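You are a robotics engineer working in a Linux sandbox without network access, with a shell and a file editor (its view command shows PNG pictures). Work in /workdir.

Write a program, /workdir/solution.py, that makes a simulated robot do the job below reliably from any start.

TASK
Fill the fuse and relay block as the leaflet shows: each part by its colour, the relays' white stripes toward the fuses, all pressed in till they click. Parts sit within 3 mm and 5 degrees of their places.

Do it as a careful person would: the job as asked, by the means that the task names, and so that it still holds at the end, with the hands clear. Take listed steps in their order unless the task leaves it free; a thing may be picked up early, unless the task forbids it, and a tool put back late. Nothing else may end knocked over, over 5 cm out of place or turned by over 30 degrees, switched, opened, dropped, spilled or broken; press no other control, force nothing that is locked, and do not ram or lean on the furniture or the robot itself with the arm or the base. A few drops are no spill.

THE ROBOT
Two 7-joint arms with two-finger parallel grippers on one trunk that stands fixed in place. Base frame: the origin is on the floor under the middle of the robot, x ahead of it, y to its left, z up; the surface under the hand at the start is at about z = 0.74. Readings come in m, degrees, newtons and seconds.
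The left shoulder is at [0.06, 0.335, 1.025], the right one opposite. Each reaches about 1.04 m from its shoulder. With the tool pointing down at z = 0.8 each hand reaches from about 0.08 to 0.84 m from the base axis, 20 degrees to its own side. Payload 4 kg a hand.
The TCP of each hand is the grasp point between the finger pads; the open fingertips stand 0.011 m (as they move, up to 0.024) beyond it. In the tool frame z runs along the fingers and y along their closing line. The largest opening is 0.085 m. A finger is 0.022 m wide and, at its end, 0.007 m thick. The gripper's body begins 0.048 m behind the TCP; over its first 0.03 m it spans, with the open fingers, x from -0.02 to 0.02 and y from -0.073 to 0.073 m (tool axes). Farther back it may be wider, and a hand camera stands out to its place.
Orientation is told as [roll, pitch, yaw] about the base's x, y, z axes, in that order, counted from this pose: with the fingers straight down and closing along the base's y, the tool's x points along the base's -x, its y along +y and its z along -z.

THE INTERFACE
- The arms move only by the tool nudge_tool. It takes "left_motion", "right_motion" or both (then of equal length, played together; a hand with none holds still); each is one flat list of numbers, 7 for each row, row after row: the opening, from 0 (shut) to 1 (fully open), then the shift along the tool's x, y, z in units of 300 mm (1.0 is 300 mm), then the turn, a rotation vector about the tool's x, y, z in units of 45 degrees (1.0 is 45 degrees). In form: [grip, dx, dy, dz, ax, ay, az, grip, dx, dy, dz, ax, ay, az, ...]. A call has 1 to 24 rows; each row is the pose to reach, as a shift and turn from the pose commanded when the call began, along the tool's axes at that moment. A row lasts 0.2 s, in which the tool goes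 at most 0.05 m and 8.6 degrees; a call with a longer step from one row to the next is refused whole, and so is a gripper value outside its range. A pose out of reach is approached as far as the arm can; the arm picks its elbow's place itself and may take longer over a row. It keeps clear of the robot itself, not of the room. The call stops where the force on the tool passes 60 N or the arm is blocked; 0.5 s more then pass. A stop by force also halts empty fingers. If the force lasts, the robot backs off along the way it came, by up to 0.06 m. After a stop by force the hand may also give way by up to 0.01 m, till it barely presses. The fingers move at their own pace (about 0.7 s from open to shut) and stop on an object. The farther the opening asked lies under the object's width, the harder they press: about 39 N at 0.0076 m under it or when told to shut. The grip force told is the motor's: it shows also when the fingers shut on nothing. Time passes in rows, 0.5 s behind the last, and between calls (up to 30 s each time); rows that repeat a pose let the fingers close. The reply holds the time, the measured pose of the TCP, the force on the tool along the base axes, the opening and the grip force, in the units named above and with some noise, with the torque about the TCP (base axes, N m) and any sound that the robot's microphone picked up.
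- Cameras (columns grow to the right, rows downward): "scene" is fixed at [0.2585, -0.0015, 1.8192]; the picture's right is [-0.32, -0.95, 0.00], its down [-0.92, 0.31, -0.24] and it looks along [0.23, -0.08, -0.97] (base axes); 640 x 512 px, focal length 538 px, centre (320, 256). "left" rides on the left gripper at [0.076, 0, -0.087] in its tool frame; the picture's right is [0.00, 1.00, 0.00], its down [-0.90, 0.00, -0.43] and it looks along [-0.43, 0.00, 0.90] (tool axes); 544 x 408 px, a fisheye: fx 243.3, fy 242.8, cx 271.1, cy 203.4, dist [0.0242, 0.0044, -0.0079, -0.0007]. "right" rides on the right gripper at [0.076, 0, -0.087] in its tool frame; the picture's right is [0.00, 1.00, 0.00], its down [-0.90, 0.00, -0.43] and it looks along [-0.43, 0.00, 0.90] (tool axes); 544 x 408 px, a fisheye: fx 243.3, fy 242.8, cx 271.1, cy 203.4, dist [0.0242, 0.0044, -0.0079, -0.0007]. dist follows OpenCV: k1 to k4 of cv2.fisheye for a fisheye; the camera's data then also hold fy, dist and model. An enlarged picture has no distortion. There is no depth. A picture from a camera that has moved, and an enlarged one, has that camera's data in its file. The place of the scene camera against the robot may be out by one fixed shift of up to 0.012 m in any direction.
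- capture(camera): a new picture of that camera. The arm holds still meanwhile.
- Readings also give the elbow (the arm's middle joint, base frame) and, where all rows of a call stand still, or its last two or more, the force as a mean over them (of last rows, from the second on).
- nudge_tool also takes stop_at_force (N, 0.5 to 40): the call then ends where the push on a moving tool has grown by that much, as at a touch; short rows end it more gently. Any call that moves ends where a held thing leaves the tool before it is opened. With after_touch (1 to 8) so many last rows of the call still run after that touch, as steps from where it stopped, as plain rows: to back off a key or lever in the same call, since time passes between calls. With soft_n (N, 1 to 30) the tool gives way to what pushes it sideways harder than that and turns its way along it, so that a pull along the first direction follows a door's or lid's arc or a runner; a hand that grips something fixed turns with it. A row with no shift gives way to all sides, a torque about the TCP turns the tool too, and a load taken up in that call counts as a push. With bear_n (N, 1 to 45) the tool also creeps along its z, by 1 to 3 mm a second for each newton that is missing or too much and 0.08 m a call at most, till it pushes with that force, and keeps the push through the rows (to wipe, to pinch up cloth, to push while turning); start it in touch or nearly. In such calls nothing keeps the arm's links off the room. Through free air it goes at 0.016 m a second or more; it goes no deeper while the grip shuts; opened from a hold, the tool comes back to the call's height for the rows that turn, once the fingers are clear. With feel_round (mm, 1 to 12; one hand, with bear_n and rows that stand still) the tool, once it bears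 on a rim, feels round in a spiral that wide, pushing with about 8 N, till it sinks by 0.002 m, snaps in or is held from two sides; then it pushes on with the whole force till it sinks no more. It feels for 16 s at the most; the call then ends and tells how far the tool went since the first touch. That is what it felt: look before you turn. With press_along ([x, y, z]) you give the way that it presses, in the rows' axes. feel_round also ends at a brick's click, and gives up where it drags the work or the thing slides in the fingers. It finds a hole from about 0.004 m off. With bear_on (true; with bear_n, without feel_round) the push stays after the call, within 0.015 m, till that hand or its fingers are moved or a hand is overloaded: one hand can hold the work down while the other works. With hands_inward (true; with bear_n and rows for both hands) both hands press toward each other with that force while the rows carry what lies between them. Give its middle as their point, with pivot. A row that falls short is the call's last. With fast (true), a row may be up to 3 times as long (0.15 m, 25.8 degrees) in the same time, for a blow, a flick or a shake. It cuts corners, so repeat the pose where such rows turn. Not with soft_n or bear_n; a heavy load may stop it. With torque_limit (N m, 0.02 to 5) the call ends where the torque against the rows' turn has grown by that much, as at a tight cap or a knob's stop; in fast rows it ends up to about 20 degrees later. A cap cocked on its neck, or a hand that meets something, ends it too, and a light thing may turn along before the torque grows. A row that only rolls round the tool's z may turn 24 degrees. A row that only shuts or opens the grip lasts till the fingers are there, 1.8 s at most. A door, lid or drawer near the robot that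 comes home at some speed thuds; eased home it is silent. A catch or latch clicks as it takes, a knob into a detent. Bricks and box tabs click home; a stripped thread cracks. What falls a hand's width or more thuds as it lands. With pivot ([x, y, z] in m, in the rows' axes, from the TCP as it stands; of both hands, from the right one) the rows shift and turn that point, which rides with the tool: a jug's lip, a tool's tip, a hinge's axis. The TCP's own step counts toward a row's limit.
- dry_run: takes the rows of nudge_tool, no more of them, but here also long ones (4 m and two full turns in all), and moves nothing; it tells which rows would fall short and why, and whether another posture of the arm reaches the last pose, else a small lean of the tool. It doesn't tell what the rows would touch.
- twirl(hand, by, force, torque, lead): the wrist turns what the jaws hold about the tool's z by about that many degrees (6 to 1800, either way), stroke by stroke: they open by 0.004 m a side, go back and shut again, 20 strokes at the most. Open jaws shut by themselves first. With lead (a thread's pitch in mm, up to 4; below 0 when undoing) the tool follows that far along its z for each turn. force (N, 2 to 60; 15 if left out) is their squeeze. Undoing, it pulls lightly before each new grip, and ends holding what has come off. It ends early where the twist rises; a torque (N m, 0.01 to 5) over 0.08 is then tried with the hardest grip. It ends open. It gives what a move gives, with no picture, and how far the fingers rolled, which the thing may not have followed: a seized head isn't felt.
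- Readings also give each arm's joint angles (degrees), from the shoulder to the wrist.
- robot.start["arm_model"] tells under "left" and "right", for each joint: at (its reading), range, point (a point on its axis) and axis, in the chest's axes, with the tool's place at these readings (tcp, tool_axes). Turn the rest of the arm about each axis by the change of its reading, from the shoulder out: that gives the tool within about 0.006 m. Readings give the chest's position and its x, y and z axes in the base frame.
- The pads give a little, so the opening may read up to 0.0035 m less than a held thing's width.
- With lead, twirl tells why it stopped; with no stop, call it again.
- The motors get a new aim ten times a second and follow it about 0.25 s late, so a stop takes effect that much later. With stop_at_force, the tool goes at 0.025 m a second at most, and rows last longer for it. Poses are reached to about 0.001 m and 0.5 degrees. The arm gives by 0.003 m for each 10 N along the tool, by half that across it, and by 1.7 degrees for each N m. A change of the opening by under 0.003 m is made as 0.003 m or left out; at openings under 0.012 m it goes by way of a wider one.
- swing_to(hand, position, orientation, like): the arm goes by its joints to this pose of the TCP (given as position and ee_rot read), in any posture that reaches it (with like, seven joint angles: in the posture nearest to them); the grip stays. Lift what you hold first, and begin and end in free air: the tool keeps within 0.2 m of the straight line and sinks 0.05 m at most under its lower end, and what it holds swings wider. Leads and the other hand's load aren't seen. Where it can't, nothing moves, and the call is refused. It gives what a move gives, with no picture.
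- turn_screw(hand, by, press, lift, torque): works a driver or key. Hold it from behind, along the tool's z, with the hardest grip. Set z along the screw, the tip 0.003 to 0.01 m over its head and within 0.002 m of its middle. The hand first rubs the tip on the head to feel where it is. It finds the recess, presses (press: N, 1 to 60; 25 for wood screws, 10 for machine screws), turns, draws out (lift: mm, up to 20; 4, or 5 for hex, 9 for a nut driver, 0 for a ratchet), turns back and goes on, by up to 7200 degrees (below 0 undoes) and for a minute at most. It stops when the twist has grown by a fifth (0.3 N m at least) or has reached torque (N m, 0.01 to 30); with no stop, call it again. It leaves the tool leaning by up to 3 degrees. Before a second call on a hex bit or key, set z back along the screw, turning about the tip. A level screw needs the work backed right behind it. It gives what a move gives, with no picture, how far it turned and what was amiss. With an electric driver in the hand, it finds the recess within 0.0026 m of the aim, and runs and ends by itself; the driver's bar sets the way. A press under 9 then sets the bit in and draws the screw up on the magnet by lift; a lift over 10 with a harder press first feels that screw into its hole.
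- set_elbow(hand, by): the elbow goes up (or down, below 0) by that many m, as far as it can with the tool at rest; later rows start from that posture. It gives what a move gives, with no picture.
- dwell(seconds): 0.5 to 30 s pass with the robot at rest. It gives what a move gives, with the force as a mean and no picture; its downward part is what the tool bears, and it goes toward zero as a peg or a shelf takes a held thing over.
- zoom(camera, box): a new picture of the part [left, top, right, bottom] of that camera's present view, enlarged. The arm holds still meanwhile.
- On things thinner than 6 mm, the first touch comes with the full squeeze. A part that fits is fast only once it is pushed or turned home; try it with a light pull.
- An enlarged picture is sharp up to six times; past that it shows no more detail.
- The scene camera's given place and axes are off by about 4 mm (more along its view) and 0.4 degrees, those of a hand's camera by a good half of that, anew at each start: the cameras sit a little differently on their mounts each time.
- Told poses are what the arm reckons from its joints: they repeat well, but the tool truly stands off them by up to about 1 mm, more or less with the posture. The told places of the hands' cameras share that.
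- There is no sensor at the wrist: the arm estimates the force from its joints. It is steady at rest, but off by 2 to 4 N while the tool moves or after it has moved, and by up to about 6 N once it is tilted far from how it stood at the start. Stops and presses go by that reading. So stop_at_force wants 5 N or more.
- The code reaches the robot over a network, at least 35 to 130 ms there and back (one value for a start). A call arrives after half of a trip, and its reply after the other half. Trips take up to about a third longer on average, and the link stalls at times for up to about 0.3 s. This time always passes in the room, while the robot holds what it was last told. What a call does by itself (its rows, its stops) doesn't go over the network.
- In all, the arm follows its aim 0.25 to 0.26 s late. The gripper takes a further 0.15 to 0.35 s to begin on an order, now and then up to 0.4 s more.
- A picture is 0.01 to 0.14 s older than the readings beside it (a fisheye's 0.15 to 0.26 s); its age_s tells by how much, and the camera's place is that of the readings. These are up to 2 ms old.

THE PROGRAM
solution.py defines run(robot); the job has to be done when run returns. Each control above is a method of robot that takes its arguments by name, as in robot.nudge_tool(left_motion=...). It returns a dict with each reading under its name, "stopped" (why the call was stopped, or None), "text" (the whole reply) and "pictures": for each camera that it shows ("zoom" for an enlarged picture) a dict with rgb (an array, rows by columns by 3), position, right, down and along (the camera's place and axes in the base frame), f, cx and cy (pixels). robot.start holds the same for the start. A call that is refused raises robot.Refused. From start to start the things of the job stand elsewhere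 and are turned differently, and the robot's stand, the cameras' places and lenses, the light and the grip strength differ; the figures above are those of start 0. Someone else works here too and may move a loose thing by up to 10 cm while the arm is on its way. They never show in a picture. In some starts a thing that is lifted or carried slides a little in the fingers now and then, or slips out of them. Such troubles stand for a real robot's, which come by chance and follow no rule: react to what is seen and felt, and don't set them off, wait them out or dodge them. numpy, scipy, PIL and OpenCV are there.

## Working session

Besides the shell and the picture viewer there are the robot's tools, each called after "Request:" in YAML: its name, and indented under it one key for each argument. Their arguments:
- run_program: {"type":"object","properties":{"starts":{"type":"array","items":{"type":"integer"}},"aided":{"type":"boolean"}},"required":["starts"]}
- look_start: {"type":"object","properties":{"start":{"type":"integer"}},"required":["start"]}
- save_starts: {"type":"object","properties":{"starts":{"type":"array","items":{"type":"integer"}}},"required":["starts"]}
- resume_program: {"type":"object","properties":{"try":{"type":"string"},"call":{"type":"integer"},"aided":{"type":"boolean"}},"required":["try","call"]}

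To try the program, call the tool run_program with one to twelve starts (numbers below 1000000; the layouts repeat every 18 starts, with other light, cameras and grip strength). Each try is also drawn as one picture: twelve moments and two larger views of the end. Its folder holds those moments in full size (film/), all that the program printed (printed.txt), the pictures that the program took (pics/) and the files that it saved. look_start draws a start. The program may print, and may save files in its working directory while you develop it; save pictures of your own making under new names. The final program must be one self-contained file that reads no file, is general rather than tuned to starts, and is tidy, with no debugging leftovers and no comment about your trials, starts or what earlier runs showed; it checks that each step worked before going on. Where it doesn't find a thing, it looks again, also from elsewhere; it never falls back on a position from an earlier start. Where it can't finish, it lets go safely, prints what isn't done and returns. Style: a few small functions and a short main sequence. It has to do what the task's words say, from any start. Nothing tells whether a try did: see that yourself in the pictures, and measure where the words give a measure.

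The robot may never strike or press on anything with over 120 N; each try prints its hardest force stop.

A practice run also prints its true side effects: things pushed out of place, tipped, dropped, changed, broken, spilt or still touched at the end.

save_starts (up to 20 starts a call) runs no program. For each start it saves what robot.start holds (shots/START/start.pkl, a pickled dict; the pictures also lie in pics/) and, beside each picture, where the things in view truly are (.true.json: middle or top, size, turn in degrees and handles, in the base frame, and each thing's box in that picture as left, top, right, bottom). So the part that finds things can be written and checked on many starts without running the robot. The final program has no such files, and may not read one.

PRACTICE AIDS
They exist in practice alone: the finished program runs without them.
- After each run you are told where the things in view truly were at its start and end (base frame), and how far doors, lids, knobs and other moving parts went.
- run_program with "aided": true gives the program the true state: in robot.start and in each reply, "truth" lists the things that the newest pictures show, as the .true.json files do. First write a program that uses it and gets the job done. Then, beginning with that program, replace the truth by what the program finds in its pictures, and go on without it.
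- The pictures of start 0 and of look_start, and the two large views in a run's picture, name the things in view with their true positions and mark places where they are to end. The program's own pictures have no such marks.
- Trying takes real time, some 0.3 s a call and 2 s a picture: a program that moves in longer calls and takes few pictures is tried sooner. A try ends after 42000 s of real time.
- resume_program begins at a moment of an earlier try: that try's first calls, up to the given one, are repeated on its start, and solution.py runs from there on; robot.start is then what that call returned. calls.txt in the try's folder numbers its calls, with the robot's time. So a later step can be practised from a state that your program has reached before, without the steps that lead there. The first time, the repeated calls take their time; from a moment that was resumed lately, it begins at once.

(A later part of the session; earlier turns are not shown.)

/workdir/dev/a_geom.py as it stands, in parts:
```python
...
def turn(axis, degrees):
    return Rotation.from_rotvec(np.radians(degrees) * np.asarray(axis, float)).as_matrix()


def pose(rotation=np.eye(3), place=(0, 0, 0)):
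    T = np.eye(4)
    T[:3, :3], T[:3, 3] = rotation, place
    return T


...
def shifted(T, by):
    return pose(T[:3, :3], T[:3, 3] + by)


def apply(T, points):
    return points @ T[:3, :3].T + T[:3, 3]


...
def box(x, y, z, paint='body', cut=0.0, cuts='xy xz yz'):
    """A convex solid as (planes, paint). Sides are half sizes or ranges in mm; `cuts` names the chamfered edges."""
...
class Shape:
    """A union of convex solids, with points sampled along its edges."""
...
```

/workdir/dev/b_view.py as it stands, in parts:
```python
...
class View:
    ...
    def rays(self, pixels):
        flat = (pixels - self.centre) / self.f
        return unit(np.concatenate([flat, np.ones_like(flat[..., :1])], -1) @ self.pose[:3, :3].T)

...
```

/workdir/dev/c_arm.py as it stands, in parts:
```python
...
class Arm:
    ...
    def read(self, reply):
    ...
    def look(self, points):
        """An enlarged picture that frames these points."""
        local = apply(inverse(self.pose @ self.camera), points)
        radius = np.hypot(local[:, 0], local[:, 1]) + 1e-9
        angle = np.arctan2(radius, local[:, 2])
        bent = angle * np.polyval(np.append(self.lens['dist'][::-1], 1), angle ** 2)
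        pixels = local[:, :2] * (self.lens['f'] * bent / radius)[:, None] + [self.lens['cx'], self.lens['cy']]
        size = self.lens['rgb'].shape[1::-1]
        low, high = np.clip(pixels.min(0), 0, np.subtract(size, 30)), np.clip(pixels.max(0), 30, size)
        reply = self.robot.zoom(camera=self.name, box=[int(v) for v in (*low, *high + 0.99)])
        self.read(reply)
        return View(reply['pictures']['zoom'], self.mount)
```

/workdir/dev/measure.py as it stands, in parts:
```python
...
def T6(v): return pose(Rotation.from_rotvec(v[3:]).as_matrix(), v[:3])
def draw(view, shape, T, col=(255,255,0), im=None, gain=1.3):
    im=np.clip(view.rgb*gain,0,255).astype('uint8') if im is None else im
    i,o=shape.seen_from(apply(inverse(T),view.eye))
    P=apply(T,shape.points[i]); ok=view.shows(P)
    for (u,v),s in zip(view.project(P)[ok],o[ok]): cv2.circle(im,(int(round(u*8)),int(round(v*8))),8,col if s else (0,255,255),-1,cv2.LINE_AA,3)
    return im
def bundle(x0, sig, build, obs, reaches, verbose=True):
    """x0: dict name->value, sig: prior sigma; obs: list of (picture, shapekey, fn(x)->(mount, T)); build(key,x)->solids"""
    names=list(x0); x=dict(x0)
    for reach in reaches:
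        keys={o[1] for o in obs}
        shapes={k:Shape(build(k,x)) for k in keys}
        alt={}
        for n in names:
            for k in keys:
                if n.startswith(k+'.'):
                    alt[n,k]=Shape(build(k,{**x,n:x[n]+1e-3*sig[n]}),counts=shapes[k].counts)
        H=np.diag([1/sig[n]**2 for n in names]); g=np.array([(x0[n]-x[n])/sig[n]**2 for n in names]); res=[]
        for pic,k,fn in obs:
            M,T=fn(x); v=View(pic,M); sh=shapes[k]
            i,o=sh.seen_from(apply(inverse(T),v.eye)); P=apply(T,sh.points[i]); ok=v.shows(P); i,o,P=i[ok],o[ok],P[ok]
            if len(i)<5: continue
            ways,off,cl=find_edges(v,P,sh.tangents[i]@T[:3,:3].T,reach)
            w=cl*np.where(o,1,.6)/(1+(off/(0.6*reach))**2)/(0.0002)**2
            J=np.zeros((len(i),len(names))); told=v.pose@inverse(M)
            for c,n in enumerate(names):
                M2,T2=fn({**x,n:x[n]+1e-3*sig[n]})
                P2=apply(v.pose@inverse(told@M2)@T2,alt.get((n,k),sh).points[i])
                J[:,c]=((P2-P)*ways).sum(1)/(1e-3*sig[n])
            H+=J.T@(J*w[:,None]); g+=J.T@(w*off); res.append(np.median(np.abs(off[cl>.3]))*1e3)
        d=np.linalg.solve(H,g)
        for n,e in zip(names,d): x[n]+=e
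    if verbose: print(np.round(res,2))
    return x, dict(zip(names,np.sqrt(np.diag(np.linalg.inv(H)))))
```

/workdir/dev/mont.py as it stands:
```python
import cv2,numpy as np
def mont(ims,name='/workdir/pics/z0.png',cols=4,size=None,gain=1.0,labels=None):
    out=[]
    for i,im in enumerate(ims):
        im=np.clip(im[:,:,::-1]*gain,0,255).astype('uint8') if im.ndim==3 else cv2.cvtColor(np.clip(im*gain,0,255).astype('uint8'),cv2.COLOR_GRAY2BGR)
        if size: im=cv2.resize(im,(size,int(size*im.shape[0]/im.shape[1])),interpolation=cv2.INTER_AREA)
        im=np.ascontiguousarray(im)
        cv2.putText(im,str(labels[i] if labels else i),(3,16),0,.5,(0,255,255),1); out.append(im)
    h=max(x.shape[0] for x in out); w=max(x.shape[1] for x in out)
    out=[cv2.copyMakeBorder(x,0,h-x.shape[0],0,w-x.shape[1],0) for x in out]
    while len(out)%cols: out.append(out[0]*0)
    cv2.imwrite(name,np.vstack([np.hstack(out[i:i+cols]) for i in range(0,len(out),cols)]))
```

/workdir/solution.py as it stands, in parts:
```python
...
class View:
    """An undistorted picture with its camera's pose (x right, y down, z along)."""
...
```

Request:
run_program:
  starts: [0]
  aided: true

```text
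start 0: the program crashed; ended at 19 s after 7 calls; force stops 0; side effects: none; picture: runs/007_start0/film.png
truly, at the start (base frame, m): black cube relay middle [0.549, 0.368, 0.754], turned -132.0 degrees; blue cube relay middle [0.711, 0.345, 0.754], turned -122.0 degrees; grey cube relay middle [0.591, 0.19, 0.766], turned -91.0 degrees; black cube relay middle [0.647, 0.189, 0.766], turned -91.0 degrees; blue cube relay middle [0.646, 0.133, 0.766], turned -91.0 degrees; yellow blade fuse middle [0.536, -0.387, 0.763], turned -84.0 degrees; red blade fuse middle [0.726, -0.437, 0.744], turned -136.0 degrees; green blade fuse middle [0.697, -0.26, 0.744], turned -3.0 degrees; orange blade fuse middle [0.542, -0.442, 0.763], turned -84.0 degrees; yellow blade fuse middle [0.674, -0.367, 0.744], turned -1.0 degrees; blue blade fuse middle [0.46, -0.171, 0.744], turned 147.0 degrees; green cartridge fuse middle [0.501, -0.434, 0.765], turned 162.0 degrees; pink cartridge fuse middle [0.586, 0.118, 0.765], turned -12.0 degrees; yellow cartridge fuse middle [0.503, 0.095, 0.747], turned 81.0 degrees; pink cartridge fuse middle [0.438, -0.294, 0.747], turned 46.0 degrees; red cartridge fuse middle [0.479, -0.37, 0.765], turned 1.0 degrees
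truly, at the end (base frame, m): black cube relay middle [0.549, 0.368, 0.754], turned -132.0 degrees; blue cube relay middle [0.711, 0.345, 0.754], turned -122.0 degrees; grey cube relay middle [0.591, 0.19, 0.766], turned -91.0 degrees; black cube relay middle [0.647, 0.189, 0.766], turned -91.0 degrees; blue cube relay middle [0.646, 0.133, 0.766], turned -91.0 degrees; yellow blade fuse middle [0.536, -0.387, 0.763], turned -84.0 degrees; red blade fuse middle [0.726, -0.437, 0.744], turned -136.0 degrees; green blade fuse middle [0.697, -0.26, 0.744], turned -3.0 degrees; orange blade fuse middle [0.542, -0.442, 0.763], turned -84.0 degrees; yellow blade fuse middle [0.674, -0.367, 0.744], turned -1.0 degrees; blue blade fuse middle [0.46, -0.171, 0.744], turned 147.0 degrees; green cartridge fuse middle [0.501, -0.434, 0.765], turned 162.0 degrees; pink cartridge fuse middle [0.586, 0.118, 0.765], turned -12.0 degrees; yellow cartridge fuse middle [0.503, 0.095, 0.747], turned 81.0 degrees; pink cartridge fuse middle [0.438, -0.294, 0.747], turned 46.0 degrees; red cartridge fuse middle [0.479, -0.37, 0.765], turned 1.0 degrees
Traceback (most recent call last):
  File "solution.py", line 352, in run
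    A.look(apply(A.pose,pts)); out.append((A.name,'fing',robot.last,A.pose,A.width))
    ~~~~~~^^^^^^^^^^^^^^^^^^^
  File "solution.py", line 316, in look
    self.read(reply)
    ~~~~~~~~~^^^^^^^
  File "solution.py", line 272, in read
    self.pose = pose(Rotation.from_euler('xyz', reading('ee_rot'), degrees=True).as_matrix() @ POINTING_DOWN,
                                                ~~~~~~~^^^^^^^^^^
  File "solution.py", line 271, in reading
    return np.array(reply[f'{self.name}_{what}'])
                    ~~~~~^^^^^^^^^^^^^^^^^^^^^^^
KeyError: 'right_ee_rot'
```

```bash
cd /workdir; python3 - <<'EOF'
for f in ('dev/c_arm.py','solution.py'):
    s=open(f).read()
    s=s.replace("        self.read(reply)\n        return View(","        return View(")
    open(f,'w').write(s)
EOF
```

```text
(no output)
```

Request:
run_program:
  starts: [0]
  aided: true

```text
start 0: the program ran to its end; ended at 244 s after 114 calls; force stops 0; side effects: none; picture: runs/008_start0/film.png
truly, at the start (base frame, m): black cube relay middle [0.549, 0.368, 0.754], turned -132.0 degrees; blue cube relay middle [0.711, 0.345, 0.754], turned -122.0 degrees; grey cube relay middle [0.591, 0.19, 0.766], turned -91.0 degrees; black cube relay middle [0.647, 0.189, 0.766], turned -91.0 degrees; blue cube relay middle [0.646, 0.133, 0.766], turned -91.0 degrees; yellow blade fuse middle [0.536, -0.387, 0.763], turned -84.0 degrees; red blade fuse middle [0.726, -0.437, 0.744], turned -136.0 degrees; green blade fuse middle [0.697, -0.26, 0.744], turned -3.0 degrees; orange blade fuse middle [0.542, -0.442, 0.763], turned -84.0 degrees; yellow blade fuse middle [0.674, -0.367, 0.744], turned -1.0 degrees; blue blade fuse middle [0.46, -0.171, 0.744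], turned 147.0 degrees; green cartridge fuse middle [0.501, -0.434, 0.765], turned 162.0 degrees; pink cartridge fuse middle [0.586, 0.118, 0.765], turned -12.0 degrees; yellow cartridge fuse middle [0.503, 0.095, 0.747], turned 81.0 degrees; pink cartridge fuse middle [0.438, -0.294, 0.747], turned 46.0 degrees; red cartridge fuse middle [0.479, -0.37, 0.765], turned 1.0 degrees
truly, at the end (base frame, m): black cube relay middle [0.549, 0.368, 0.754], turned -132.0 degrees; blue cube relay middle [0.711, 0.345, 0.754], turned -122.0 degrees; grey cube relay middle [0.591, 0.19, 0.766], turned -91.0 degrees; black cube relay middle [0.647, 0.189, 0.766], turned -91.0 degrees; blue cube relay middle [0.646, 0.133, 0.766], turned -91.0 degrees; yellow blade fuse middle [0.536, -0.387, 0.763], turned -84.0 degrees; red blade fuse middle [0.726, -0.437, 0.744], turned -136.0 degrees; green blade fuse middle [0.697, -0.26, 0.744], turned -3.0 degrees; orange blade fuse middle [0.542, -0.442, 0.763], turned -84.0 degrees; yellow blade fuse middle [0.674, -0.367, 0.744], turned -1.0 degrees; blue blade fuse middle [0.46, -0.171, 0.744], turned 147.0 degrees; green cartridge fuse middle [0.501, -0.434, 0.765], turned 162.0 degrees; pink cartridge fuse middle [0.586, 0.118, 0.765], turned -12.0 degrees; yellow cartridge fuse middle [0.503, 0.095, 0.747], turned 81.0 degrees; pink cartridge fuse middle [0.438, -0.294, 0.747], turned 46.0 degrees; red cartridge fuse middle [0.479, -0.37, 0.765], turned 1.0 degrees
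no posture
no posture
no posture
no posture
no posture
176.58848404884338
```

```bash
cd /workdir/dev; head -40 ../runs/008_start0/calls.txt | tr '\n' ';'; cat > m3.py <<'EOF'
from measure import *
S=pickle.load(open('../runs/008_start0/shots.pkl','rb'))
D={'block.pr':46,'block.pf':38,'block.pm':46,'block.xr':56,'block.xm':-54,'block.yf':0,'block.ym':0,'block.yc':-142,'block.c1':40,'block.c2':-40,
'block.rp':15,'block.fw':6.1,'block.fl':15,'block.mp':13,'block.cp':15.5,'block.sl':3.75,'block.sw':1.3,'block.s1':8.4,'block.s2':8.4,'block.s3':7.5,'block.bs':8,'block.bl':4.7,'block.bw':1.4,
'block.x0':-85,'block.x1':85,'block.y0':-168,'block.y1':115}
def build(k,x):
    d={n.split('.')[1]:v for n,v in x.items() if n.startswith(k+'.')}
    s=[box((d['x0'],d['x1']),(d['y0'],d['y1']),(-.02,-.01))]
    def r(cx,cy,a,b,z=0): s.append(box((cx-a,cx+a),(cy-b,cy+b),(-.01,z+.01)))
    for i in range(5):
        y=(2-i)*d['pr']; r(d['xr'],y,d['rp'],d['rp'])
        r(d['xr']+d['s1'],y,d['sw'],d['sl'],.02); r(d['xr']-d['s3'],y,d['sl'],d['sw'],.02)
        for g in (-1,1): r(d['xr'],y+g*d['s2'],d['sl'],d['sw'],.02)
        r(d['xm'],d['ym']+(2-i)*d['pm'],d['mp'],d['mp'])
    for i in range(6):
        y=d['yf']+(2.5-i)*d['pf']; r(0,y,d['fl'],d['fw'])
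        for g in (-1,1): r(g*d['bs'],y,d['bl'],d['bw'],.02)
    for c in ('c1','c2'): r(d[c],d['yc'],d['cp'],d['cp'])
    return [(p+[0,0,0,0]+np.outer(p[:,2]<-.5,[0,0,0,5e-5]),c) for p,c in s]
x0={**D,'bx':.587,'by':-.018,'bz':.7845,'ba':0.005}; sig={**{n:2. for n in D},'bx':.01,'by':.01,'bz':.01,'ba':.1}
for h in 'lr':
  for j in range(6): x0[f'm{h}{j}']=0; sig[f'm{h}{j}']=.002 if j<3 else .004
obs=[]
for i,s in enumerate(S):
    if s[1]!='block': continue
    for j in range(6): x0[f'v{i}_{j}']=0; sig[f'v{i}_{j}']=.0005 if j<3 else .0007
    obs.append((s[2],'block',lambda x,i=i,h=s[0][0]:(T6([x[f'm{h}{j}'] for j in range(6)]),pose(turn(Z,np.degrees(x['ba'])),[x['bx'],x['by'],x['bz']])@T6([x[f'v{i}_{j}'] for j in range(6)]))))
def again(x,lock,reaches):
    global x0
    return bundle2(x,{n:(0 if n[0] in 'vm' else x[n]) for n in x},{n:(1e-3 if lock(n) else s) for n,s in sig.items()},build,obs,reaches)
x,e=again(x0,lambda n:'.' in n,[.005]*2+[.003]*2+[.0015]*2)
x,e=again(x,lambda n:n[6:] in ('sw','bw','sl','bl'),[.002]*2+[.001]*2)
x,e=again(x,lambda n:False,[.0006]*3)
print({n:round(float(v)*(1 if '.' in n else 1000),2) for n,v in x.items() if n[0]!='v'})
print({n:round(float(v)*(1 if '.' in n else 1000),2) for n,v in e.items() if n[0] in 'm' or n in('bz','block.pr')})
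print(np.array([v*1000 for n,v in x.items() if n[0]=='v']).reshape(-1,6).round(2))
pickle.dump(x,open('cal0.pkl','wb'))
sh=Shape(build('block',x),step=.003)
mont([draw(View(o[0],o[2](x)[0]),sh,o[2](x)[1]) for o in obs[:1]+obs[4:5]],cols=2)
EOF
python3 - <<'EOF'
s=open('/workdir/dev/measure.py').read()
s=s.replace("def bundle(x0, sig,","def bundle2(x, x0, sig,").replace("names=list(x0); x=dict(x0)","names=list(x0); x=dict(x)")
s=s.replace("                P2=apply(","                if (n,k) not in alt and (M2==M).all() and (T2==T).all(): continue\n                P2=apply(")
s=s.replace("if n.startswith(k+'.'):","if n.startswith(k+'.') and sig[n]>2e-3:")
open('/workdir/dev/measure.py','w').write(s)
EOF
time python3 m3.py
```

```text
1 11.7 s swing_to;2 12.9 s nudge_tool;3 15.4 s swing_to;4 16.8 s nudge_tool;5 17.7 s nudge_tool;6 19.3 s dwell;7 19.4 s zoom;8 21.7 s nudge_tool;9 23.3 s dwell;10 23.4 s zoom;11 24.9 s nudge_tool;12 26.5 s dwell;13 26.5 s zoom;14 28.3 s nudge_tool;15 29.7 s nudge_tool;16 34.6 s swing_to;17 35.7 s nudge_tool;18 37.3 s dwell;19 37.4 s zoom;20 38.5 s nudge_tool;21 40.1 s swing_to;22 41.3 s nudge_tool;23 42.8 s dwell;24 42.9 s zoom;25 44.0 s nudge_tool;26 45.4 s swing_to;27 46.5 s nudge_tool;28 48.1 s dwell;29 48.1 s zoom;30 49.3 s nudge_tool;31 64.0 s swing_to;32 65.2 s nudge_tool;33 66.7 s dwell;34 66.8 s zoom;35 67.9 s nudge_tool;36 71.2 s swing_to;37 72.4 s nudge_tool;38 73.9 s dwell;39 74.0 s zoom;40 75.2 s nudge_tool;[0.27 0.1  0.38 0.11 0.25 0.11 0.12 0.1  0.1  0.25 0.41 0.23 0.41 0.24
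 0.9  0.18 0.85]
[0.19 0.03 0.06 0.03 0.08 0.06 0.03 0.04 0.03 0.13 0.23 0.04 0.16 0.07
 0.07 0.05 0.65]
[0.05 0.02 0.03 0.02 0.07 0.05 0.02 0.03 0.03 0.1  0.05 0.03 0.04 0.05
 0.02 0.03 0.52]
{'block.pr': 45.77, 'block.pf': 37.79, 'block.pm': 45.66, 'block.xr': 55.67, 'block.xm': -53.64, 'block.yf': 0.02, 'block.ym': 1.73, 'block.yc': -143.7, 'block.c1': 35.89, 'block.c2': -41.04, 'block.rp': 15.08, 'block.fw': 6.09, 'block.fl': 15.04, 'block.mp': 12.99, 'block.cp': 16.1, 'block.sl': 3.67, 'block.sw': 1.16, 'block.s1': 4.96, 'block.s2': 8.01, 'block.s3': 7.4, 'block.bs': 7.96, 'block.bl': 4.67, 'block.bw': 1.29, 'block.x0': -84.33, 'block.x1': 84.29, 'block.y0': -164.44, 'block.y1': 112.63, 'bx': 585.02, 'by': -17.97, 'bz': 784.32, 'ba': 2.87, 'ml0': -1.31, 'ml1': -0.06, 'ml2': 3.01, 'ml3': -1.42, 'ml4': 1.2, 'ml5': 0.04, 'mr0': 0.52, 'mr1': -0.93, 'mr2': -0.69, 'mr3': -0.64, 'mr4': 1.26, 'mr5': 0.21}
{'block.pr': 0.09, 'bz': 0.41, 'ml0': 0.21, 'ml1': 0.29, 'ml2': 0.48, 'ml3': 0.41, 'ml4': 0.6, 'ml5': 0.7, 'mr0': 0.19, 'mr1': 0.27, 'mr2': 0.51, 'mr3': 0.34, 'mr4': 0.53, 'mr5': 0.7}
[[ 0.19  0.29 -0.01  1.5   0.08 -0.15]
 [-0.06 -0.29 -0.03  0.05 -0.16  0.09]
 [-0.37 -0.59 -0.31  0.02 -0.03 -0.09]
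 [ 0.08  0.3  -0.26  0.42 -0.41 -0.15]
 [-0.28 -0.09  0.43  0.77 -0.49 -0.27]
 [ 0.48 -0.25  0.04 -0.26  0.52 -0.3 ]
 [ 0.   -0.03 -0.25  0.11  0.11 -0.04]
 [-0.1  -0.49 -0.28  0.42 -0.27  0.27]
 [ 0.12  0.42  0.4   0.12 -0.22 -0.02]
 [-0.13 -0.01  0.79  0.09  0.31 -0.08]
 [-0.42  0.56  0.92  1.31  0.53 -0.83]
 [ 0.2   0.82  0.94  0.05 -0.04  0.43]
 [-0.28 -0.07  0.65  0.48  0.82 -0.13]
 [-0.88  0.45  0.69  0.63  0.08  0.14]
 [-0.31 -0.45  0.73  0.91  0.64  0.11]
 [ 0.55 -0.05  0.86  0.55  0.4   0.28]
 [ 1.21 -0.52 -5.29  0.66 -0.99  0.75]]
real	0m10.092s
user	0m17.946s
sys	0m0.243s
```

View /workdir/pics/z0.png

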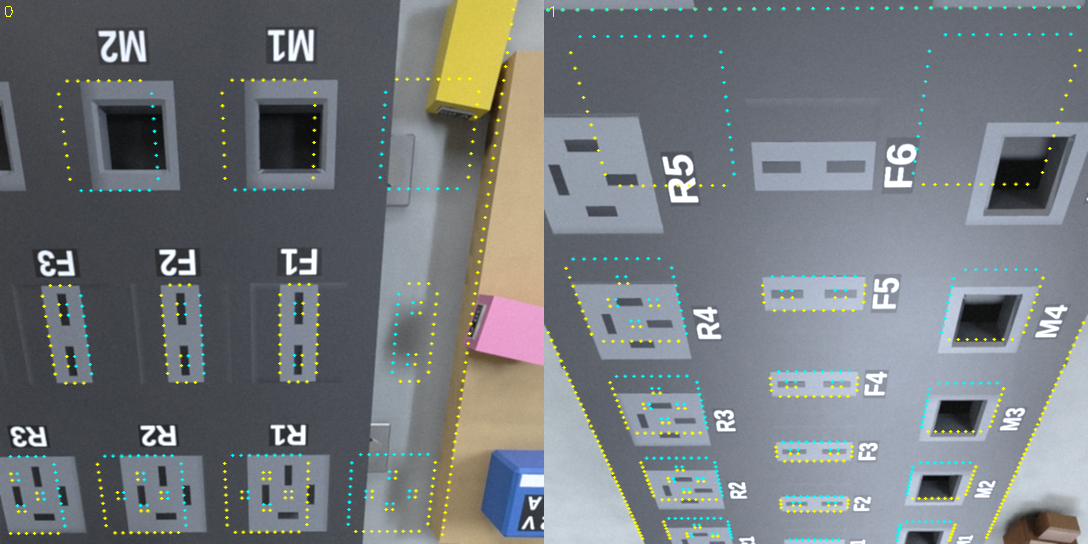

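```bash
cd /workdir/dev; sed -i "s/'bx':.587,'by':-.018/'bx':.585,'by':-.056/; s/'ba':0.005/'ba':0.002/; s/lambda n:'.' in n,\[.005\]\*2/lambda n:'.' in n,[.005]*3/" m3.py; time python3 m3.py
```

```text
[0.07 0.06 0.09 0.07 0.08 0.08 0.09 0.06 0.06 0.15 0.06 0.08 0.08 0.09
 0.08 0.06 0.06]
[0.04 0.03 0.04 0.03 0.07 0.05 0.04 0.04 0.04 0.09 0.04 0.03 0.05 0.06
 0.03 0.04 0.03]
[0.03 0.03 0.04 0.03 0.07 0.05 0.03 0.03 0.03 0.08 0.03 0.03 0.04 0.05
 0.03 0.03 0.02]
{'block.pr': 46.04, 'block.pf': 38.04, 'block.pm': 46.03, 'block.xr': 56.05, 'block.xm': -54.03, 'block.yf': 0.01, 'block.ym': 0.05, 'block.yc': -143.02, 'block.c1': 39.97, 'block.c2': -40.06, 'block.rp': 15.04, 'block.fw': 6.13, 'block.fl': 15.14, 'block.mp': 13.09, 'block.cp': 15.57, 'block.sl': 3.79, 'block.sw': 1.28, 'block.s1': 8.43, 'block.s2': 8.41, 'block.s3': 7.49, 'block.bs': 8.01, 'block.bl': 4.7, 'block.bw': 1.3, 'block.x0': -84.93, 'block.x1': 84.79, 'block.y0': -168.76, 'block.y1': 115.69, 'bx': 584.96, 'by': -55.92, 'bz': 785.12, 'ba': 0.31, 'ml0': -1.2, 'ml1': 0.94, 'ml2': 2.06, 'ml3': -0.77, 'ml4': -0.84, 'ml5': 1.94, 'mr0': 0.53, 'mr1': 0.01, 'mr2': -2.79, 'mr3': 0.23, 'mr4': 0.23, 'mr5': 2.75}
{'block.pr': 0.09, 'bz': 0.41, 'ml0': 0.21, 'ml1': 0.28, 'ml2': 0.48, 'ml3': 0.35, 'ml4': 0.5, 'ml5': 0.61, 'mr0': 0.18, 'mr1': 0.26, 'mr2': 0.51, 'mr3': 0.3, 'mr4': 0.44, 'mr5': 0.61}
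[[ 0.05 -0.15 -0.04  0.39 -0.54 -0.03]
 [-0.   -0.16  0.09  0.44 -0.64 -0.06]
 [-0.12  0.02 -0.16 -0.35 -0.69 -0.06]
 [ 0.11 -0.01 -0.12  0.24 -1.   -0.3 ]
 [-0.02 -0.1   0.35  0.01 -1.92  0.09]
 [ 0.22 -0.16  0.03  0.59  0.24 -0.21]
 [ 0.08  0.01 -0.14  0.38 -1.04 -0.12]
 [-0.05 -0.26 -0.11  0.45 -1.61  0.02]
 [ 0.11  0.02 -0.01  0.25 -0.76 -0.07]
 [-0.16  0.04  0.07  0.42 -0.35 -0.32]
 [ 0.    0.    0.    0.52 -0.53 -0.12]
 [ 0.11  0.18  0.08  0.25 -0.46  0.35]
 [-0.17 -0.07  0.16  1.12 -0.25 -0.11]
 [-0.16  0.4   0.09  1.08 -0.44  0.42]
 [-0.09 -0.08 -0.14  0.8  -0.9   0.16]
 [ 0.02  0.3   0.04  0.94 -0.53  0.36]
 [ 0.06  0.02 -0.2   0.14 -0.56 -0.01]]
real	0m10.744s
user	0m19.606s
sys	0m0.137s
```

```bash
cd /workdir/dev
cat > m4.py <<'EOF'
from measure import *
S=pickle.load(open('../runs/008_start0/shots.pkl','rb')); cal=pickle.load(open('cal0.pkl','rb'))
F=[s for s in S if s[1]=='fing']
print([s[4] for s in F])
D={}
for k,(w,tip) in enumerate([(42.6,11),(15,23.4),(0,24)]): D.update({f'f{k}.w':w,f'f{k}.tip':tip,f'f{k}.t1':1.2,f'f{k}.t2':6.6,f'f{k}.x':11,f'f{k}.x2':11,f'f{k}.l':37.5})
def build(k,x):
    d={n.split('.')[1]:v for n,v in x.items() if n.startswith(k+'.')}
    s=[]
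    for g in (-1,1):
        s+=[box((-d['x2'],d['x']),(g*d['w'],g*(d['w']+d['t1'])),(d['tip']-d['l'],d['tip'])),box((-d['x2'],d['x']),(g*(d['w']+d['t1']),g*(d['w']+d['t2'])),(d['tip']-d['l'],d['tip']))]
    return s
ims=[]
for i,s in enumerate(F):
    M=T6([cal[f'm{s[0][0]}{j}'] for j in range(6)]); v=View(s[2],M)
    ims.append(draw(v,Shape(build(f'f{i%3}',D)),s[3],gain=1.6)[:400])
mont(ims,cols=3)
EOF
python3 m4.py
```

```text
[array(0.0851), array(0.0297), array(0.), array(0.0851), array(0.0304), array(0.)]
```

View /workdir/pics/z0.png

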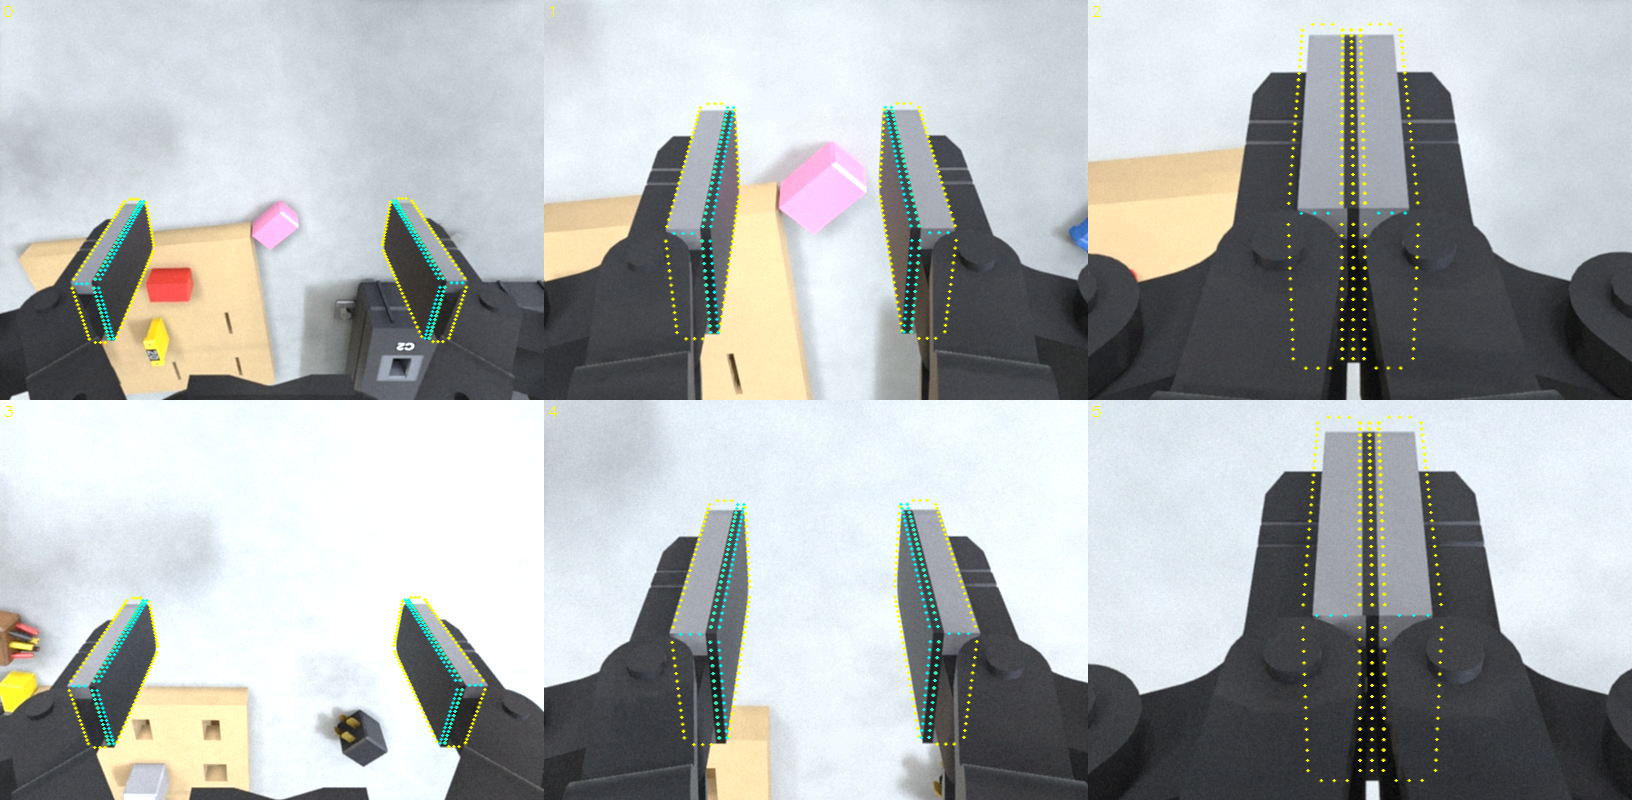

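```bash
cd /workdir/dev; cat >> m4.py <<'EOF'
import measure
def build(k,x):
    d={n.split('.')[1]:v for n,v in x.items() if n.startswith(k+'.')}
    s=[]
    for g in (-1,1):
        s+=[box((-d['x2'],d['x']),(g*d['w'],g*(d['w']+d['t1'])),(d['tip']-d['l'],d['tip'])),box((d['x']-.3,d['x']),(g*(d['w']+d['t1']),g*(d['w']+d['t2'])),(d['tip']-d['l'],d['tip']))]
    return s
x0={n:v for n,v in D.items() if n[1]!='2'}; sig={n:1. for n in x0}
for h in 'lr':
  for j in range(6): x0[f'm{h}{j}']=cal[f'm{h}{j}']; sig[f'm{h}{j}']=[.0002,.0002,.0003,.0003,.0004,.0005][j]
obs=[(s[2],f'f{i%3}',lambda x,s=s:(T6([x[f'm{s[0][0]}{j}'] for j in range(6)]),s[3])) for i,s in enumerate(F) if i%3<2]
x,e=bundle2(x0,x0,sig,build,obs,[.001]*3+[.0005]*4)
print({n:round(float(v)*(1 if '.' in n else 1000),2) for n,v in x.items()})
y0={n:(v if '.' in n else 0) for n,v in x.items()}; sg={n:(1e-3 if '.' in n else .002 if n[-1] in '012' else .003) for n in x}
y,e=bundle2(y0,y0,sg,build,[obs[0],obs[2]],[.002]*3+[.001]*3+[.0005]*4)
print({n:round(float(v)*1000,2) for n,v in y.items() if '.' not in n})
print({n:round(float(v)*1000,2) for n,v in e.items() if '.' not in n})
EOF
python3 m4.py
```

```text
[array(0.0851), array(0.0297), array(0.), array(0.0851), array(0.0304), array(0.)]
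[0.06 0.14 0.05 0.17]
{'f0.w': 43.72, 'f0.tip': 12.85, 'f0.t1': 1.46, 'f0.t2': 6.85, 'f0.x': 9.62, 'f0.x2': 12.52, 'f0.l': 37.84, 'f1.w': 14.96, 'f1.tip': 20.88, 'f1.t1': 1.6, 'f1.t2': 6.73, 'f1.x': 11.23, 'f1.x2': 9.84, 'f1.l': 34.54, 'ml0': -1.26, 'ml1': 0.81, 'ml2': 2.5, 'ml3': -0.73, 'ml4': -1.1, 'ml5': 2.03, 'mr0': 0.6, 'mr1': 0.07, 'mr2': -3.23, 'mr3': 0.43, 'mr4': 0.19, 'mr5': 2.98}
[0.04 0.02]
{'ml0': -1.2, 'ml1': 1.15, 'ml2': 2.26, 'ml3': 3.34, 'ml4': -2.14, 'ml5': 1.23, 'mr0': 0.62, 'mr1': 0.27, 'mr2': -3.16, 'mr3': 1.85, 'mr4': -0.3, 'mr5': 2.57}
{'ml0': 0.19, 'ml1': 0.17, 'ml2': 0.06, 'ml3': 1.68, 'ml4': 1.39, 'ml5': 0.86, 'mr0': 0.2, 'mr1': 0.2, 'mr2': 0.08, 'mr3': 1.85, 'mr4': 1.38, 'mr5': 0.96}
```

```bash
cd /workdir/dev; cat >> m4.py <<'EOF'
sig['f0.x']=sig['f1.x']=sig['f0.x2']=sig['f1.x2']=1e-3
x,e=bundle2(x0,x0,sig,build,obs,[.0015]*3+[.001]*3+[.0005]*4)
print({n:round(float(v)*(1 if '.' in n else 1000),2) for n,v in x.items()})
mont([cv2.resize(draw(View(o[0],o[2](x)[0]),Shape(build(o[1],x)),o[2](x)[1],gain=1.6)[(180,80)[k%2]:(360,260)[k%2],(40,100)[k%2]:(220,280)[k%2]],None,fx=2.5,fy=2.5,interpolation=cv2.INTER_CUBIC) for k,o in enumerate(obs[:2])],cols=2)
EOF
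python3 m4.py | tail -2
cat > m5.py <<'EOF'
from measure import *
S=pickle.load(open('../runs/005_start0/shots.pkl','rb')); cal=pickle.load(open('cal0.pkl','rb'))
D={'relay.w':14,'relay.h':13.2,'relay.c':1.5,'relay.pl':11,'relay.pw':3.15,'relay.pt':.4,'relay.s1':8.4,'relay.s2':8.4,'relay.s3':7.5,'relay.a0':-12,'relay.a1':-7.5,'relay.aw':11.5,'relay.l0':-4.5,'relay.l1':11.5,'relay.lw':10,
'blade.w':13.2,'blade.t':3.8,'blade.h0':-10.5,'blade.h1':8,'blade.h2':10.8,'blade.cw':14,'blade.ct':4.5,'blade.c':.8,'blade.pl':12.5,'blade.ps':8,'blade.pw':4,
'cart.x':7.5,'cart.y':9,'cart.h':14.2,'cart.c':1.2,
'plug.x':18,'plug.y':11,'plug.h':12,'plug.c':1.8,'plug.nx':11,'plug.ny':6,'plug.nl':12,'plug.nc':1}
def build(k,x):
    d={n.split('.')[1]:v for n,v in x.items() if n.startswith(k+'.')}
    if k=='relay':
        z=(-d['h']-d['pl'],-d['h']); w,t=d['pw'],d['pt']; top=(d['h'],d['h']+.3)
        return [box(d['w'],d['w'],d['h'],cut=d['c']),box((d['s1']-t,d['s1']+t),w,z,cut=1.2,cuts='yz-'),box((-d['s3']-w,-d['s3']+w),t,z,cut=1.2,cuts='xz-'),
          *[box(w,(g*d['s2']-t,g*d['s2']+t),z,cut=1.2,cuts='xz-') for g in (-1,1)],box((d['a0'],d['a1']),d['aw'],top),box((d['l0'],d['l1']),d['lw'],top)]
    if k=='blade':
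        return [box(d['w'],d['t'],(d['h0'],d['h1']+1),cut=d['c']),box(d['cw'],d['ct'],(d['h1'],d['h2']),cut=d['c']),
          *[box((g*d['ps']-d['pw'],g*d['ps']+d['pw']),.4,(d['h0']-d['pl'],d['h0']),cut=1.3,cuts='xz-') for g in (-1,1)]]
    if k=='cart': return [box(d['x'],d['y'],d['h'],cut=d['c'],cuts='xz- yz-')]
    if k=='plug': return [box(d['x'],d['y'],d['h'],cut=d['c']),box(d['nx'],d['ny'],(-d['h']-d['nl'],-d['h']),cut=d['nc'],cuts='xz- yz-')]
def lie(az,up,P):
    u=turn(Z,az)@X
    R=np.column_stack([Z*np.sign(up),np.cross(u,Z*np.sign(up)),u]) if abs(up)==1 else np.column_stack([np.cross(Z*np.sign(up),u),Z*np.sign(up),u])
    return pose(R,P)
def hit(i,uv,z):
    v=View(S[i][2]); r=v.rays(np.array(uv)*544/480); return v.eye+r*(z-v.eye[2])/r[2]
def az(i,a,b,z): d=hit(i,b,z)-hit(i,a,z); return np.degrees(np.arctan2(d[1],d[0]))
objs={'b':('blade','r',range(0,4),lie(az(0,(255,235),(160,385),.748),2,hit(0,(205,312),.7483)-Z*.0038)),
'c':('cart','r',range(4,8),lie(az(4,(322,178),(150,375),.755),1,hit(4,(236,277),.755)-Z*.0075)),
'r1':('relay','l',range(13,18),lie(az(13,(215,205),(345,335),.768),2,hit(13,(281,270),.768)-Z*.014)),
'p':('plug','l',range(21,25),lie(az(21,(170,230),(310,270),.762),2,hit(21,(243,252),.762)-Z*.011))}
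x0=dict(D); sig={n:1. for n in D}; obs=[]
for o,(k,h,idx,T) in objs.items():
    print(o,T[:3,3])
    for j in range(6): x0[f'{o}_{j}']=0; sig[f'{o}_{j}']=.003 if j<3 else .1
    for i in idx:
        for j in range(3): x0[f'v{i}_{j}']=0; sig[f'v{i}_{j}']=.0003
        obs.append((S[i][2],k,lambda x,i=i,h=h,o=o,T=T:(T6([cal[f'm{h}{j}'] for j in range(6)]),shifted(T@T6([x[f'{o}_{j}'] for j in range(6)]),[x[f'v{i}_{j}'] for j in range(3)]))))
def again(x,lock,reaches): return bundle2(x,x0,{n:(1e-3 if lock(n) else s) for n,s in sig.items()},build,obs,reaches)
x,e=again(x0,lambda n:'.' in n,[.003]*3+[.0015]*3)
x,e=again(x,lambda n:n[-2:] in('.c','nc','pt','h0'),[.0015]*3+[.0008]*3)
x,e=again(x,lambda n:n[-2:] in('pt','h0'),[.0004]*4)
print({n:round(float(v),2) for n,v in x.items() if '.' in n})
for o in objs: print(o,(objs[o][3]@T6([x[f'{o}_{j}'] for j in range(6)]))[:3].round(4).tolist())
mont([draw(View(o[0],o[2](x)[0]),Shape(build(o[1],x)),o[2](x)[1]) for o in [obs[i] for i in (0,3,5,7,9,10,13,14)]],'../pics/z1.png',size=480)
EOF
python3 m5.py
```

```text
[0.06 0.15 0.06 0.18]
{'f0.w': 43.1, 'f0.tip': 11.33, 'f0.t1': 1.37, 'f0.t2': 6.67, 'f0.x': 11.0, 'f0.x2': 11.0, 'f0.l': 37.38, 'f1.w': 15.14, 'f1.tip': 21.86, 'f1.t1': 1.56, 'f1.t2': 6.73, 'f1.x': 11.0, 'f1.x2': 11.0, 'f1.l': 34.96, 'ml0': -1.27, 'ml1': 0.55, 'ml2': 2.23, 'ml3': -0.72, 'ml4': -1.05, 'ml5': 1.87, 'mr0': 0.59, 'mr1': -0.17, 'mr2': -3.44, 'mr3': 0.49, 'mr4': 0.21, 'mr5': 2.86}
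b [ 0.4657883  -0.17506028  0.7445    ]
c [ 0.4394008  -0.29465632  0.7475    ]
r1 [0.54966956 0.37366342 0.754     ]
p [0.44316564 0.10006824 0.751     ]
[0.27 0.19 0.22 0.3  0.08 0.14 0.1  0.12 0.28 0.18 0.2  0.15 0.21 0.58
 0.39 0.39 0.5 ]
[0.1  0.12 0.09 0.09 0.03 0.09 0.06 0.07 0.25 0.05 0.07 0.05 0.09 0.09
 0.09 0.07 0.14]
[0.05 0.08 0.06 0.11 0.02 0.04 0.05 0.05 0.2  0.04 0.06 0.06 0.08 0.02
 0.03 0.03 0.05]
{'relay.w': 13.96, 'relay.h': 13.46, 'relay.c': 1.46, 'relay.pl': 10.97, 'relay.pw': 3.2, 'relay.pt': 0.4, 'relay.s1': 9.12, 'relay.s2': 8.45, 'relay.s3': 6.9, 'relay.a0': -12.35, 'relay.a1': -7.58, 'relay.aw': 12.16, 'relay.l0': -4.77, 'relay.l1': 12.16, 'relay.lw': 12.12, 'blade.w': 13.54, 'blade.t': 3.74, 'blade.h0': -10.5, 'blade.h1': 10.7, 'blade.h2': 11.23, 'blade.cw': 15.42, 'blade.ct': 5.44, 'blade.c': 0.8, 'blade.pl': 11.87, 'blade.ps': 8.0, 'blade.pw': 3.96, 'cart.x': 7.55, 'cart.y': 9.07, 'cart.h': 14.58, 'cart.c': 1.31, 'plug.x': 17.99, 'plug.y': 10.03, 'plug.h': 13.02, 'plug.c': 2.0, 'plug.nx': 11.0, 'plug.ny': 6.13, 'plug.nl': 11.9, 'plug.nc': 1.27}
b [[0.5507, 0.0154, 0.8346, 0.4651], [0.8347, -0.0115, -0.5505, -0.1742], [0.0011, 0.9998, -0.0192, 0.7443]]
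c [[0.0072, -0.6969, 0.7171, 0.4384], [-0.0077, -0.7172, -0.6969, -0.2937], [0.9999, -0.0006, -0.0105, 0.7473]]
r1 [[-0.7321, 0.0003, 0.6812, 0.5523], [0.6812, 0.0002, 0.7321, 0.3722], [0.0001, 1.0, -0.0004, 0.7542]]
p [[-0.9675, -0.0002, 0.2529, 0.446], [0.2529, -0.001, 0.9675, 0.0985], [0.0001, 1.0, 0.001, 0.7503]]
```

View /workdir/pics/z1.png

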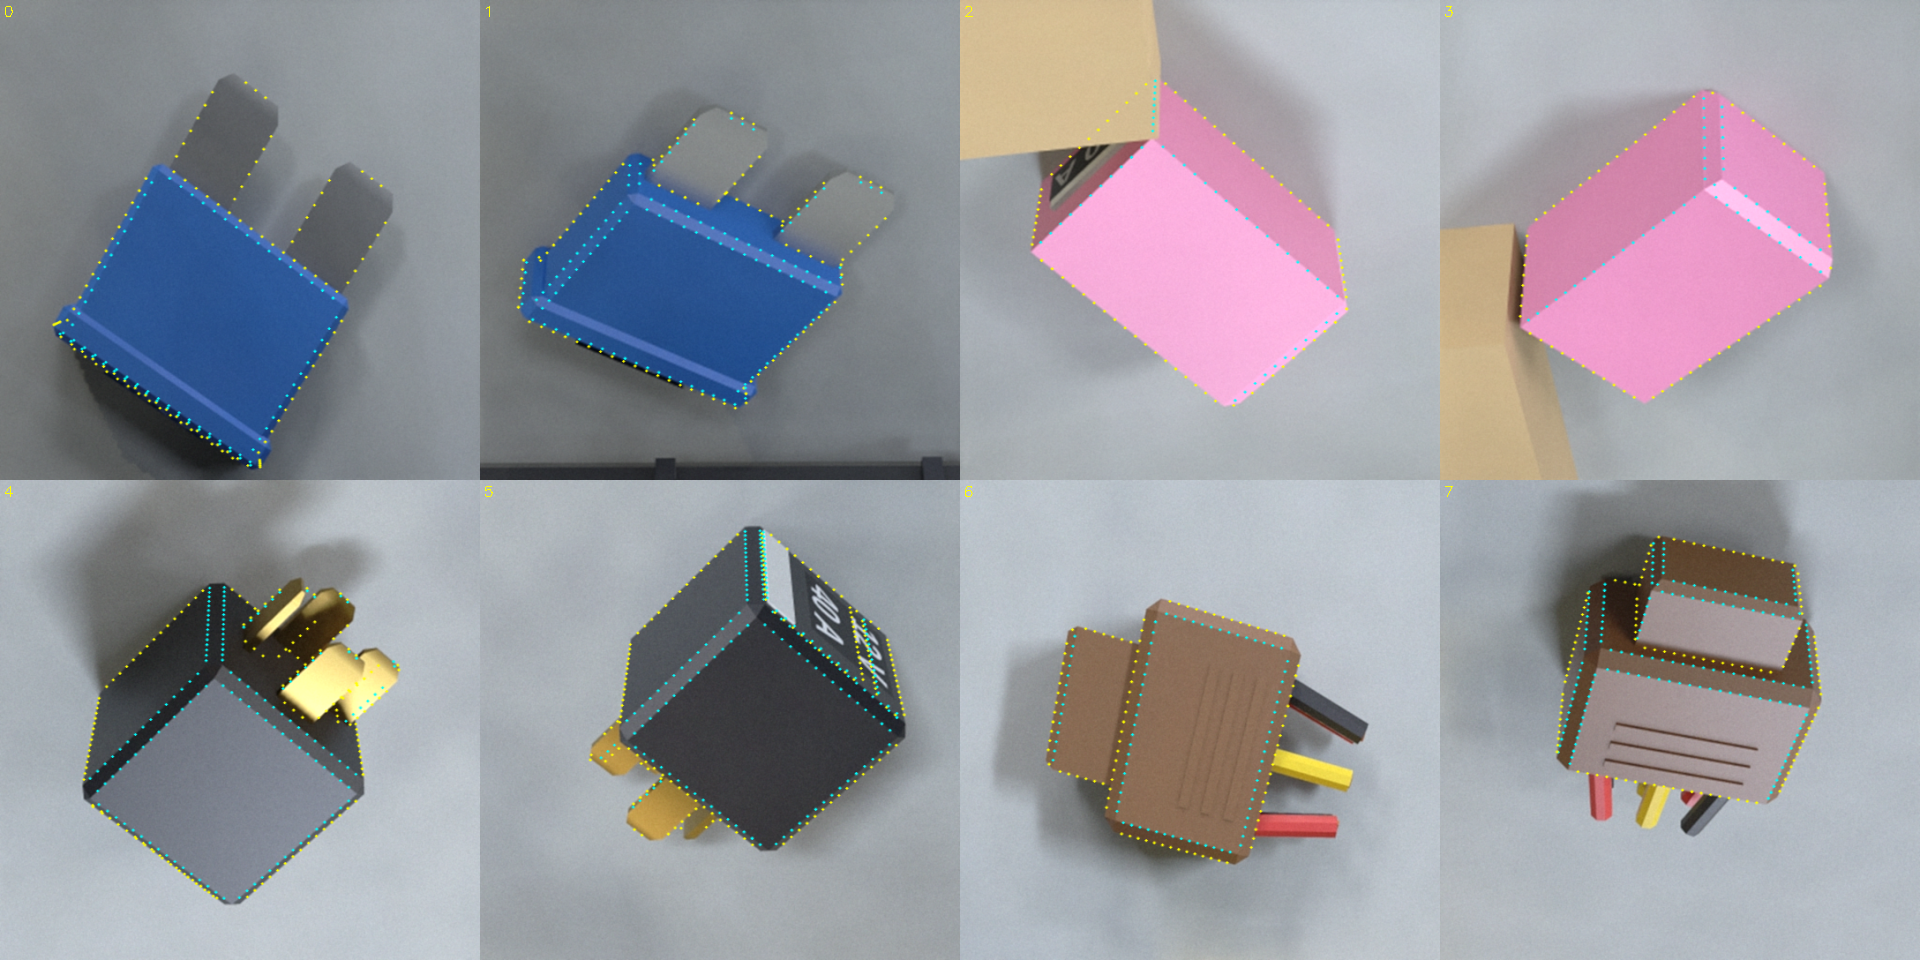

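```bash
cd /workdir/dev; python3 - <<'EOF'
s=open('m5.py').read()
s=s.replace("(345,335),.768),2,","(345,335),.768),-2,").replace("'relay.h':13.2","'relay.h':13.5")
s=s.replace("'blade.w':13.2,'blade.t':3.8,'blade.h0':-10.5,'blade.h1':8,'blade.h2':10.8,'blade.cw':14,'blade.ct':4.5,'blade.c':.8,'blade.pl':12.5","'blade.w':13.4,'blade.t':3.75,'blade.h0':-10.5,'blade.h1':8,'blade.h2':11.2,'blade.cw':14.2,'blade.ct':4.5,'blade.c':.8,'blade.pl':12")
s=s.replace("'plug.y':11,'plug.h':12,'plug.c':1.8","'plug.y':10,'plug.h':13,'plug.c':2")
s=s.replace("[.0015]*3+[.0008]*3)","[.0005]*4)").replace("[.0004]*4","[.0003]*4").replace("lambda n:'.' in n,[.003]*3+[.0015]*3","lambda n:'.' in n,[.003]*3+[.0015]*3+[.0007]*3")
s=s.replace("(0,3,5,7,9,10,13,14)]],'../pics/z1.png',size=480","(0,1,3,12)]],'../pics/z1.png',size=480")
open('m5.py','w').write(s)
EOF
python3 m5.py
```

```text
b [ 0.4657883  -0.17506028  0.7445    ]
c [ 0.4394008  -0.29465632  0.7475    ]
r1 [0.54966956 0.37366342 0.754     ]
p [0.44316564 0.10006824 0.751     ]
[0.08 0.17 0.12 0.1  0.06 0.09 0.09 0.1  0.04 0.05 0.11 0.05 0.07 0.03
 0.03 0.03 0.09]
[0.03 0.04 0.04 0.06 0.02 0.06 0.06 0.06 0.04 0.04 0.04 0.05 0.06 0.03
 0.04 0.02 0.05]
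[0.02 0.03 0.04 0.05 0.02 0.03 0.05 0.06 0.04 0.04 0.03 0.05 0.05 0.02
 0.03 0.02 0.04]
{'relay.w': 14.0, 'relay.h': 13.51, 'relay.c': 1.51, 'relay.pl': 10.94, 'relay.pw': 3.19, 'relay.pt': 0.4, 'relay.s1': 8.5, 'relay.s2': 8.45, 'relay.s3': 7.52, 'relay.a0': -12.26, 'relay.a1': -7.45, 'relay.aw': 11.75, 'relay.l0': -4.37, 'relay.l1': 12.47, 'relay.lw': 8.76, 'blade.w': 13.53, 'blade.t': 3.73, 'blade.h0': -10.5, 'blade.h1': 7.54, 'blade.h2': 11.55, 'blade.cw': 14.63, 'blade.ct': 4.69, 'blade.c': 0.79, 'blade.pl': 11.88, 'blade.ps': 8.0, 'blade.pw': 3.99, 'cart.x': 7.56, 'cart.y': 9.06, 'cart.h': 14.59, 'cart.c': 1.32, 'plug.x': 17.99, 'plug.y': 10.02, 'plug.h': 13.02, 'plug.c': 2.0, 'plug.nx': 11.0, 'plug.ny': 6.13, 'plug.nl': 11.92, 'plug.nc': 1.28}
b [[0.5503, 0.0119, 0.8349, 0.4651], [0.835, -0.0083, -0.5503, -0.1742], [0.0003, 0.9999, -0.0145, 0.7443]]
c [[0.0064, -0.6967, 0.7173, 0.4384], [-0.0069, -0.7174, -0.6967, -0.2937], [1.0, -0.0005, -0.0095, 0.7473]]
r1 [[0.7319, -0.0005, 0.6814, 0.5525], [-0.6814, 0.0003, 0.7319, 0.3722], [-0.0005, -1.0, -0.0001, 0.7542]]
p [[-0.9674, 0.0002, 0.2531, 0.4459], [0.2531, -0.0011, 0.9674, 0.0985], [0.0004, 1.0, 0.001, 0.7503]]
```

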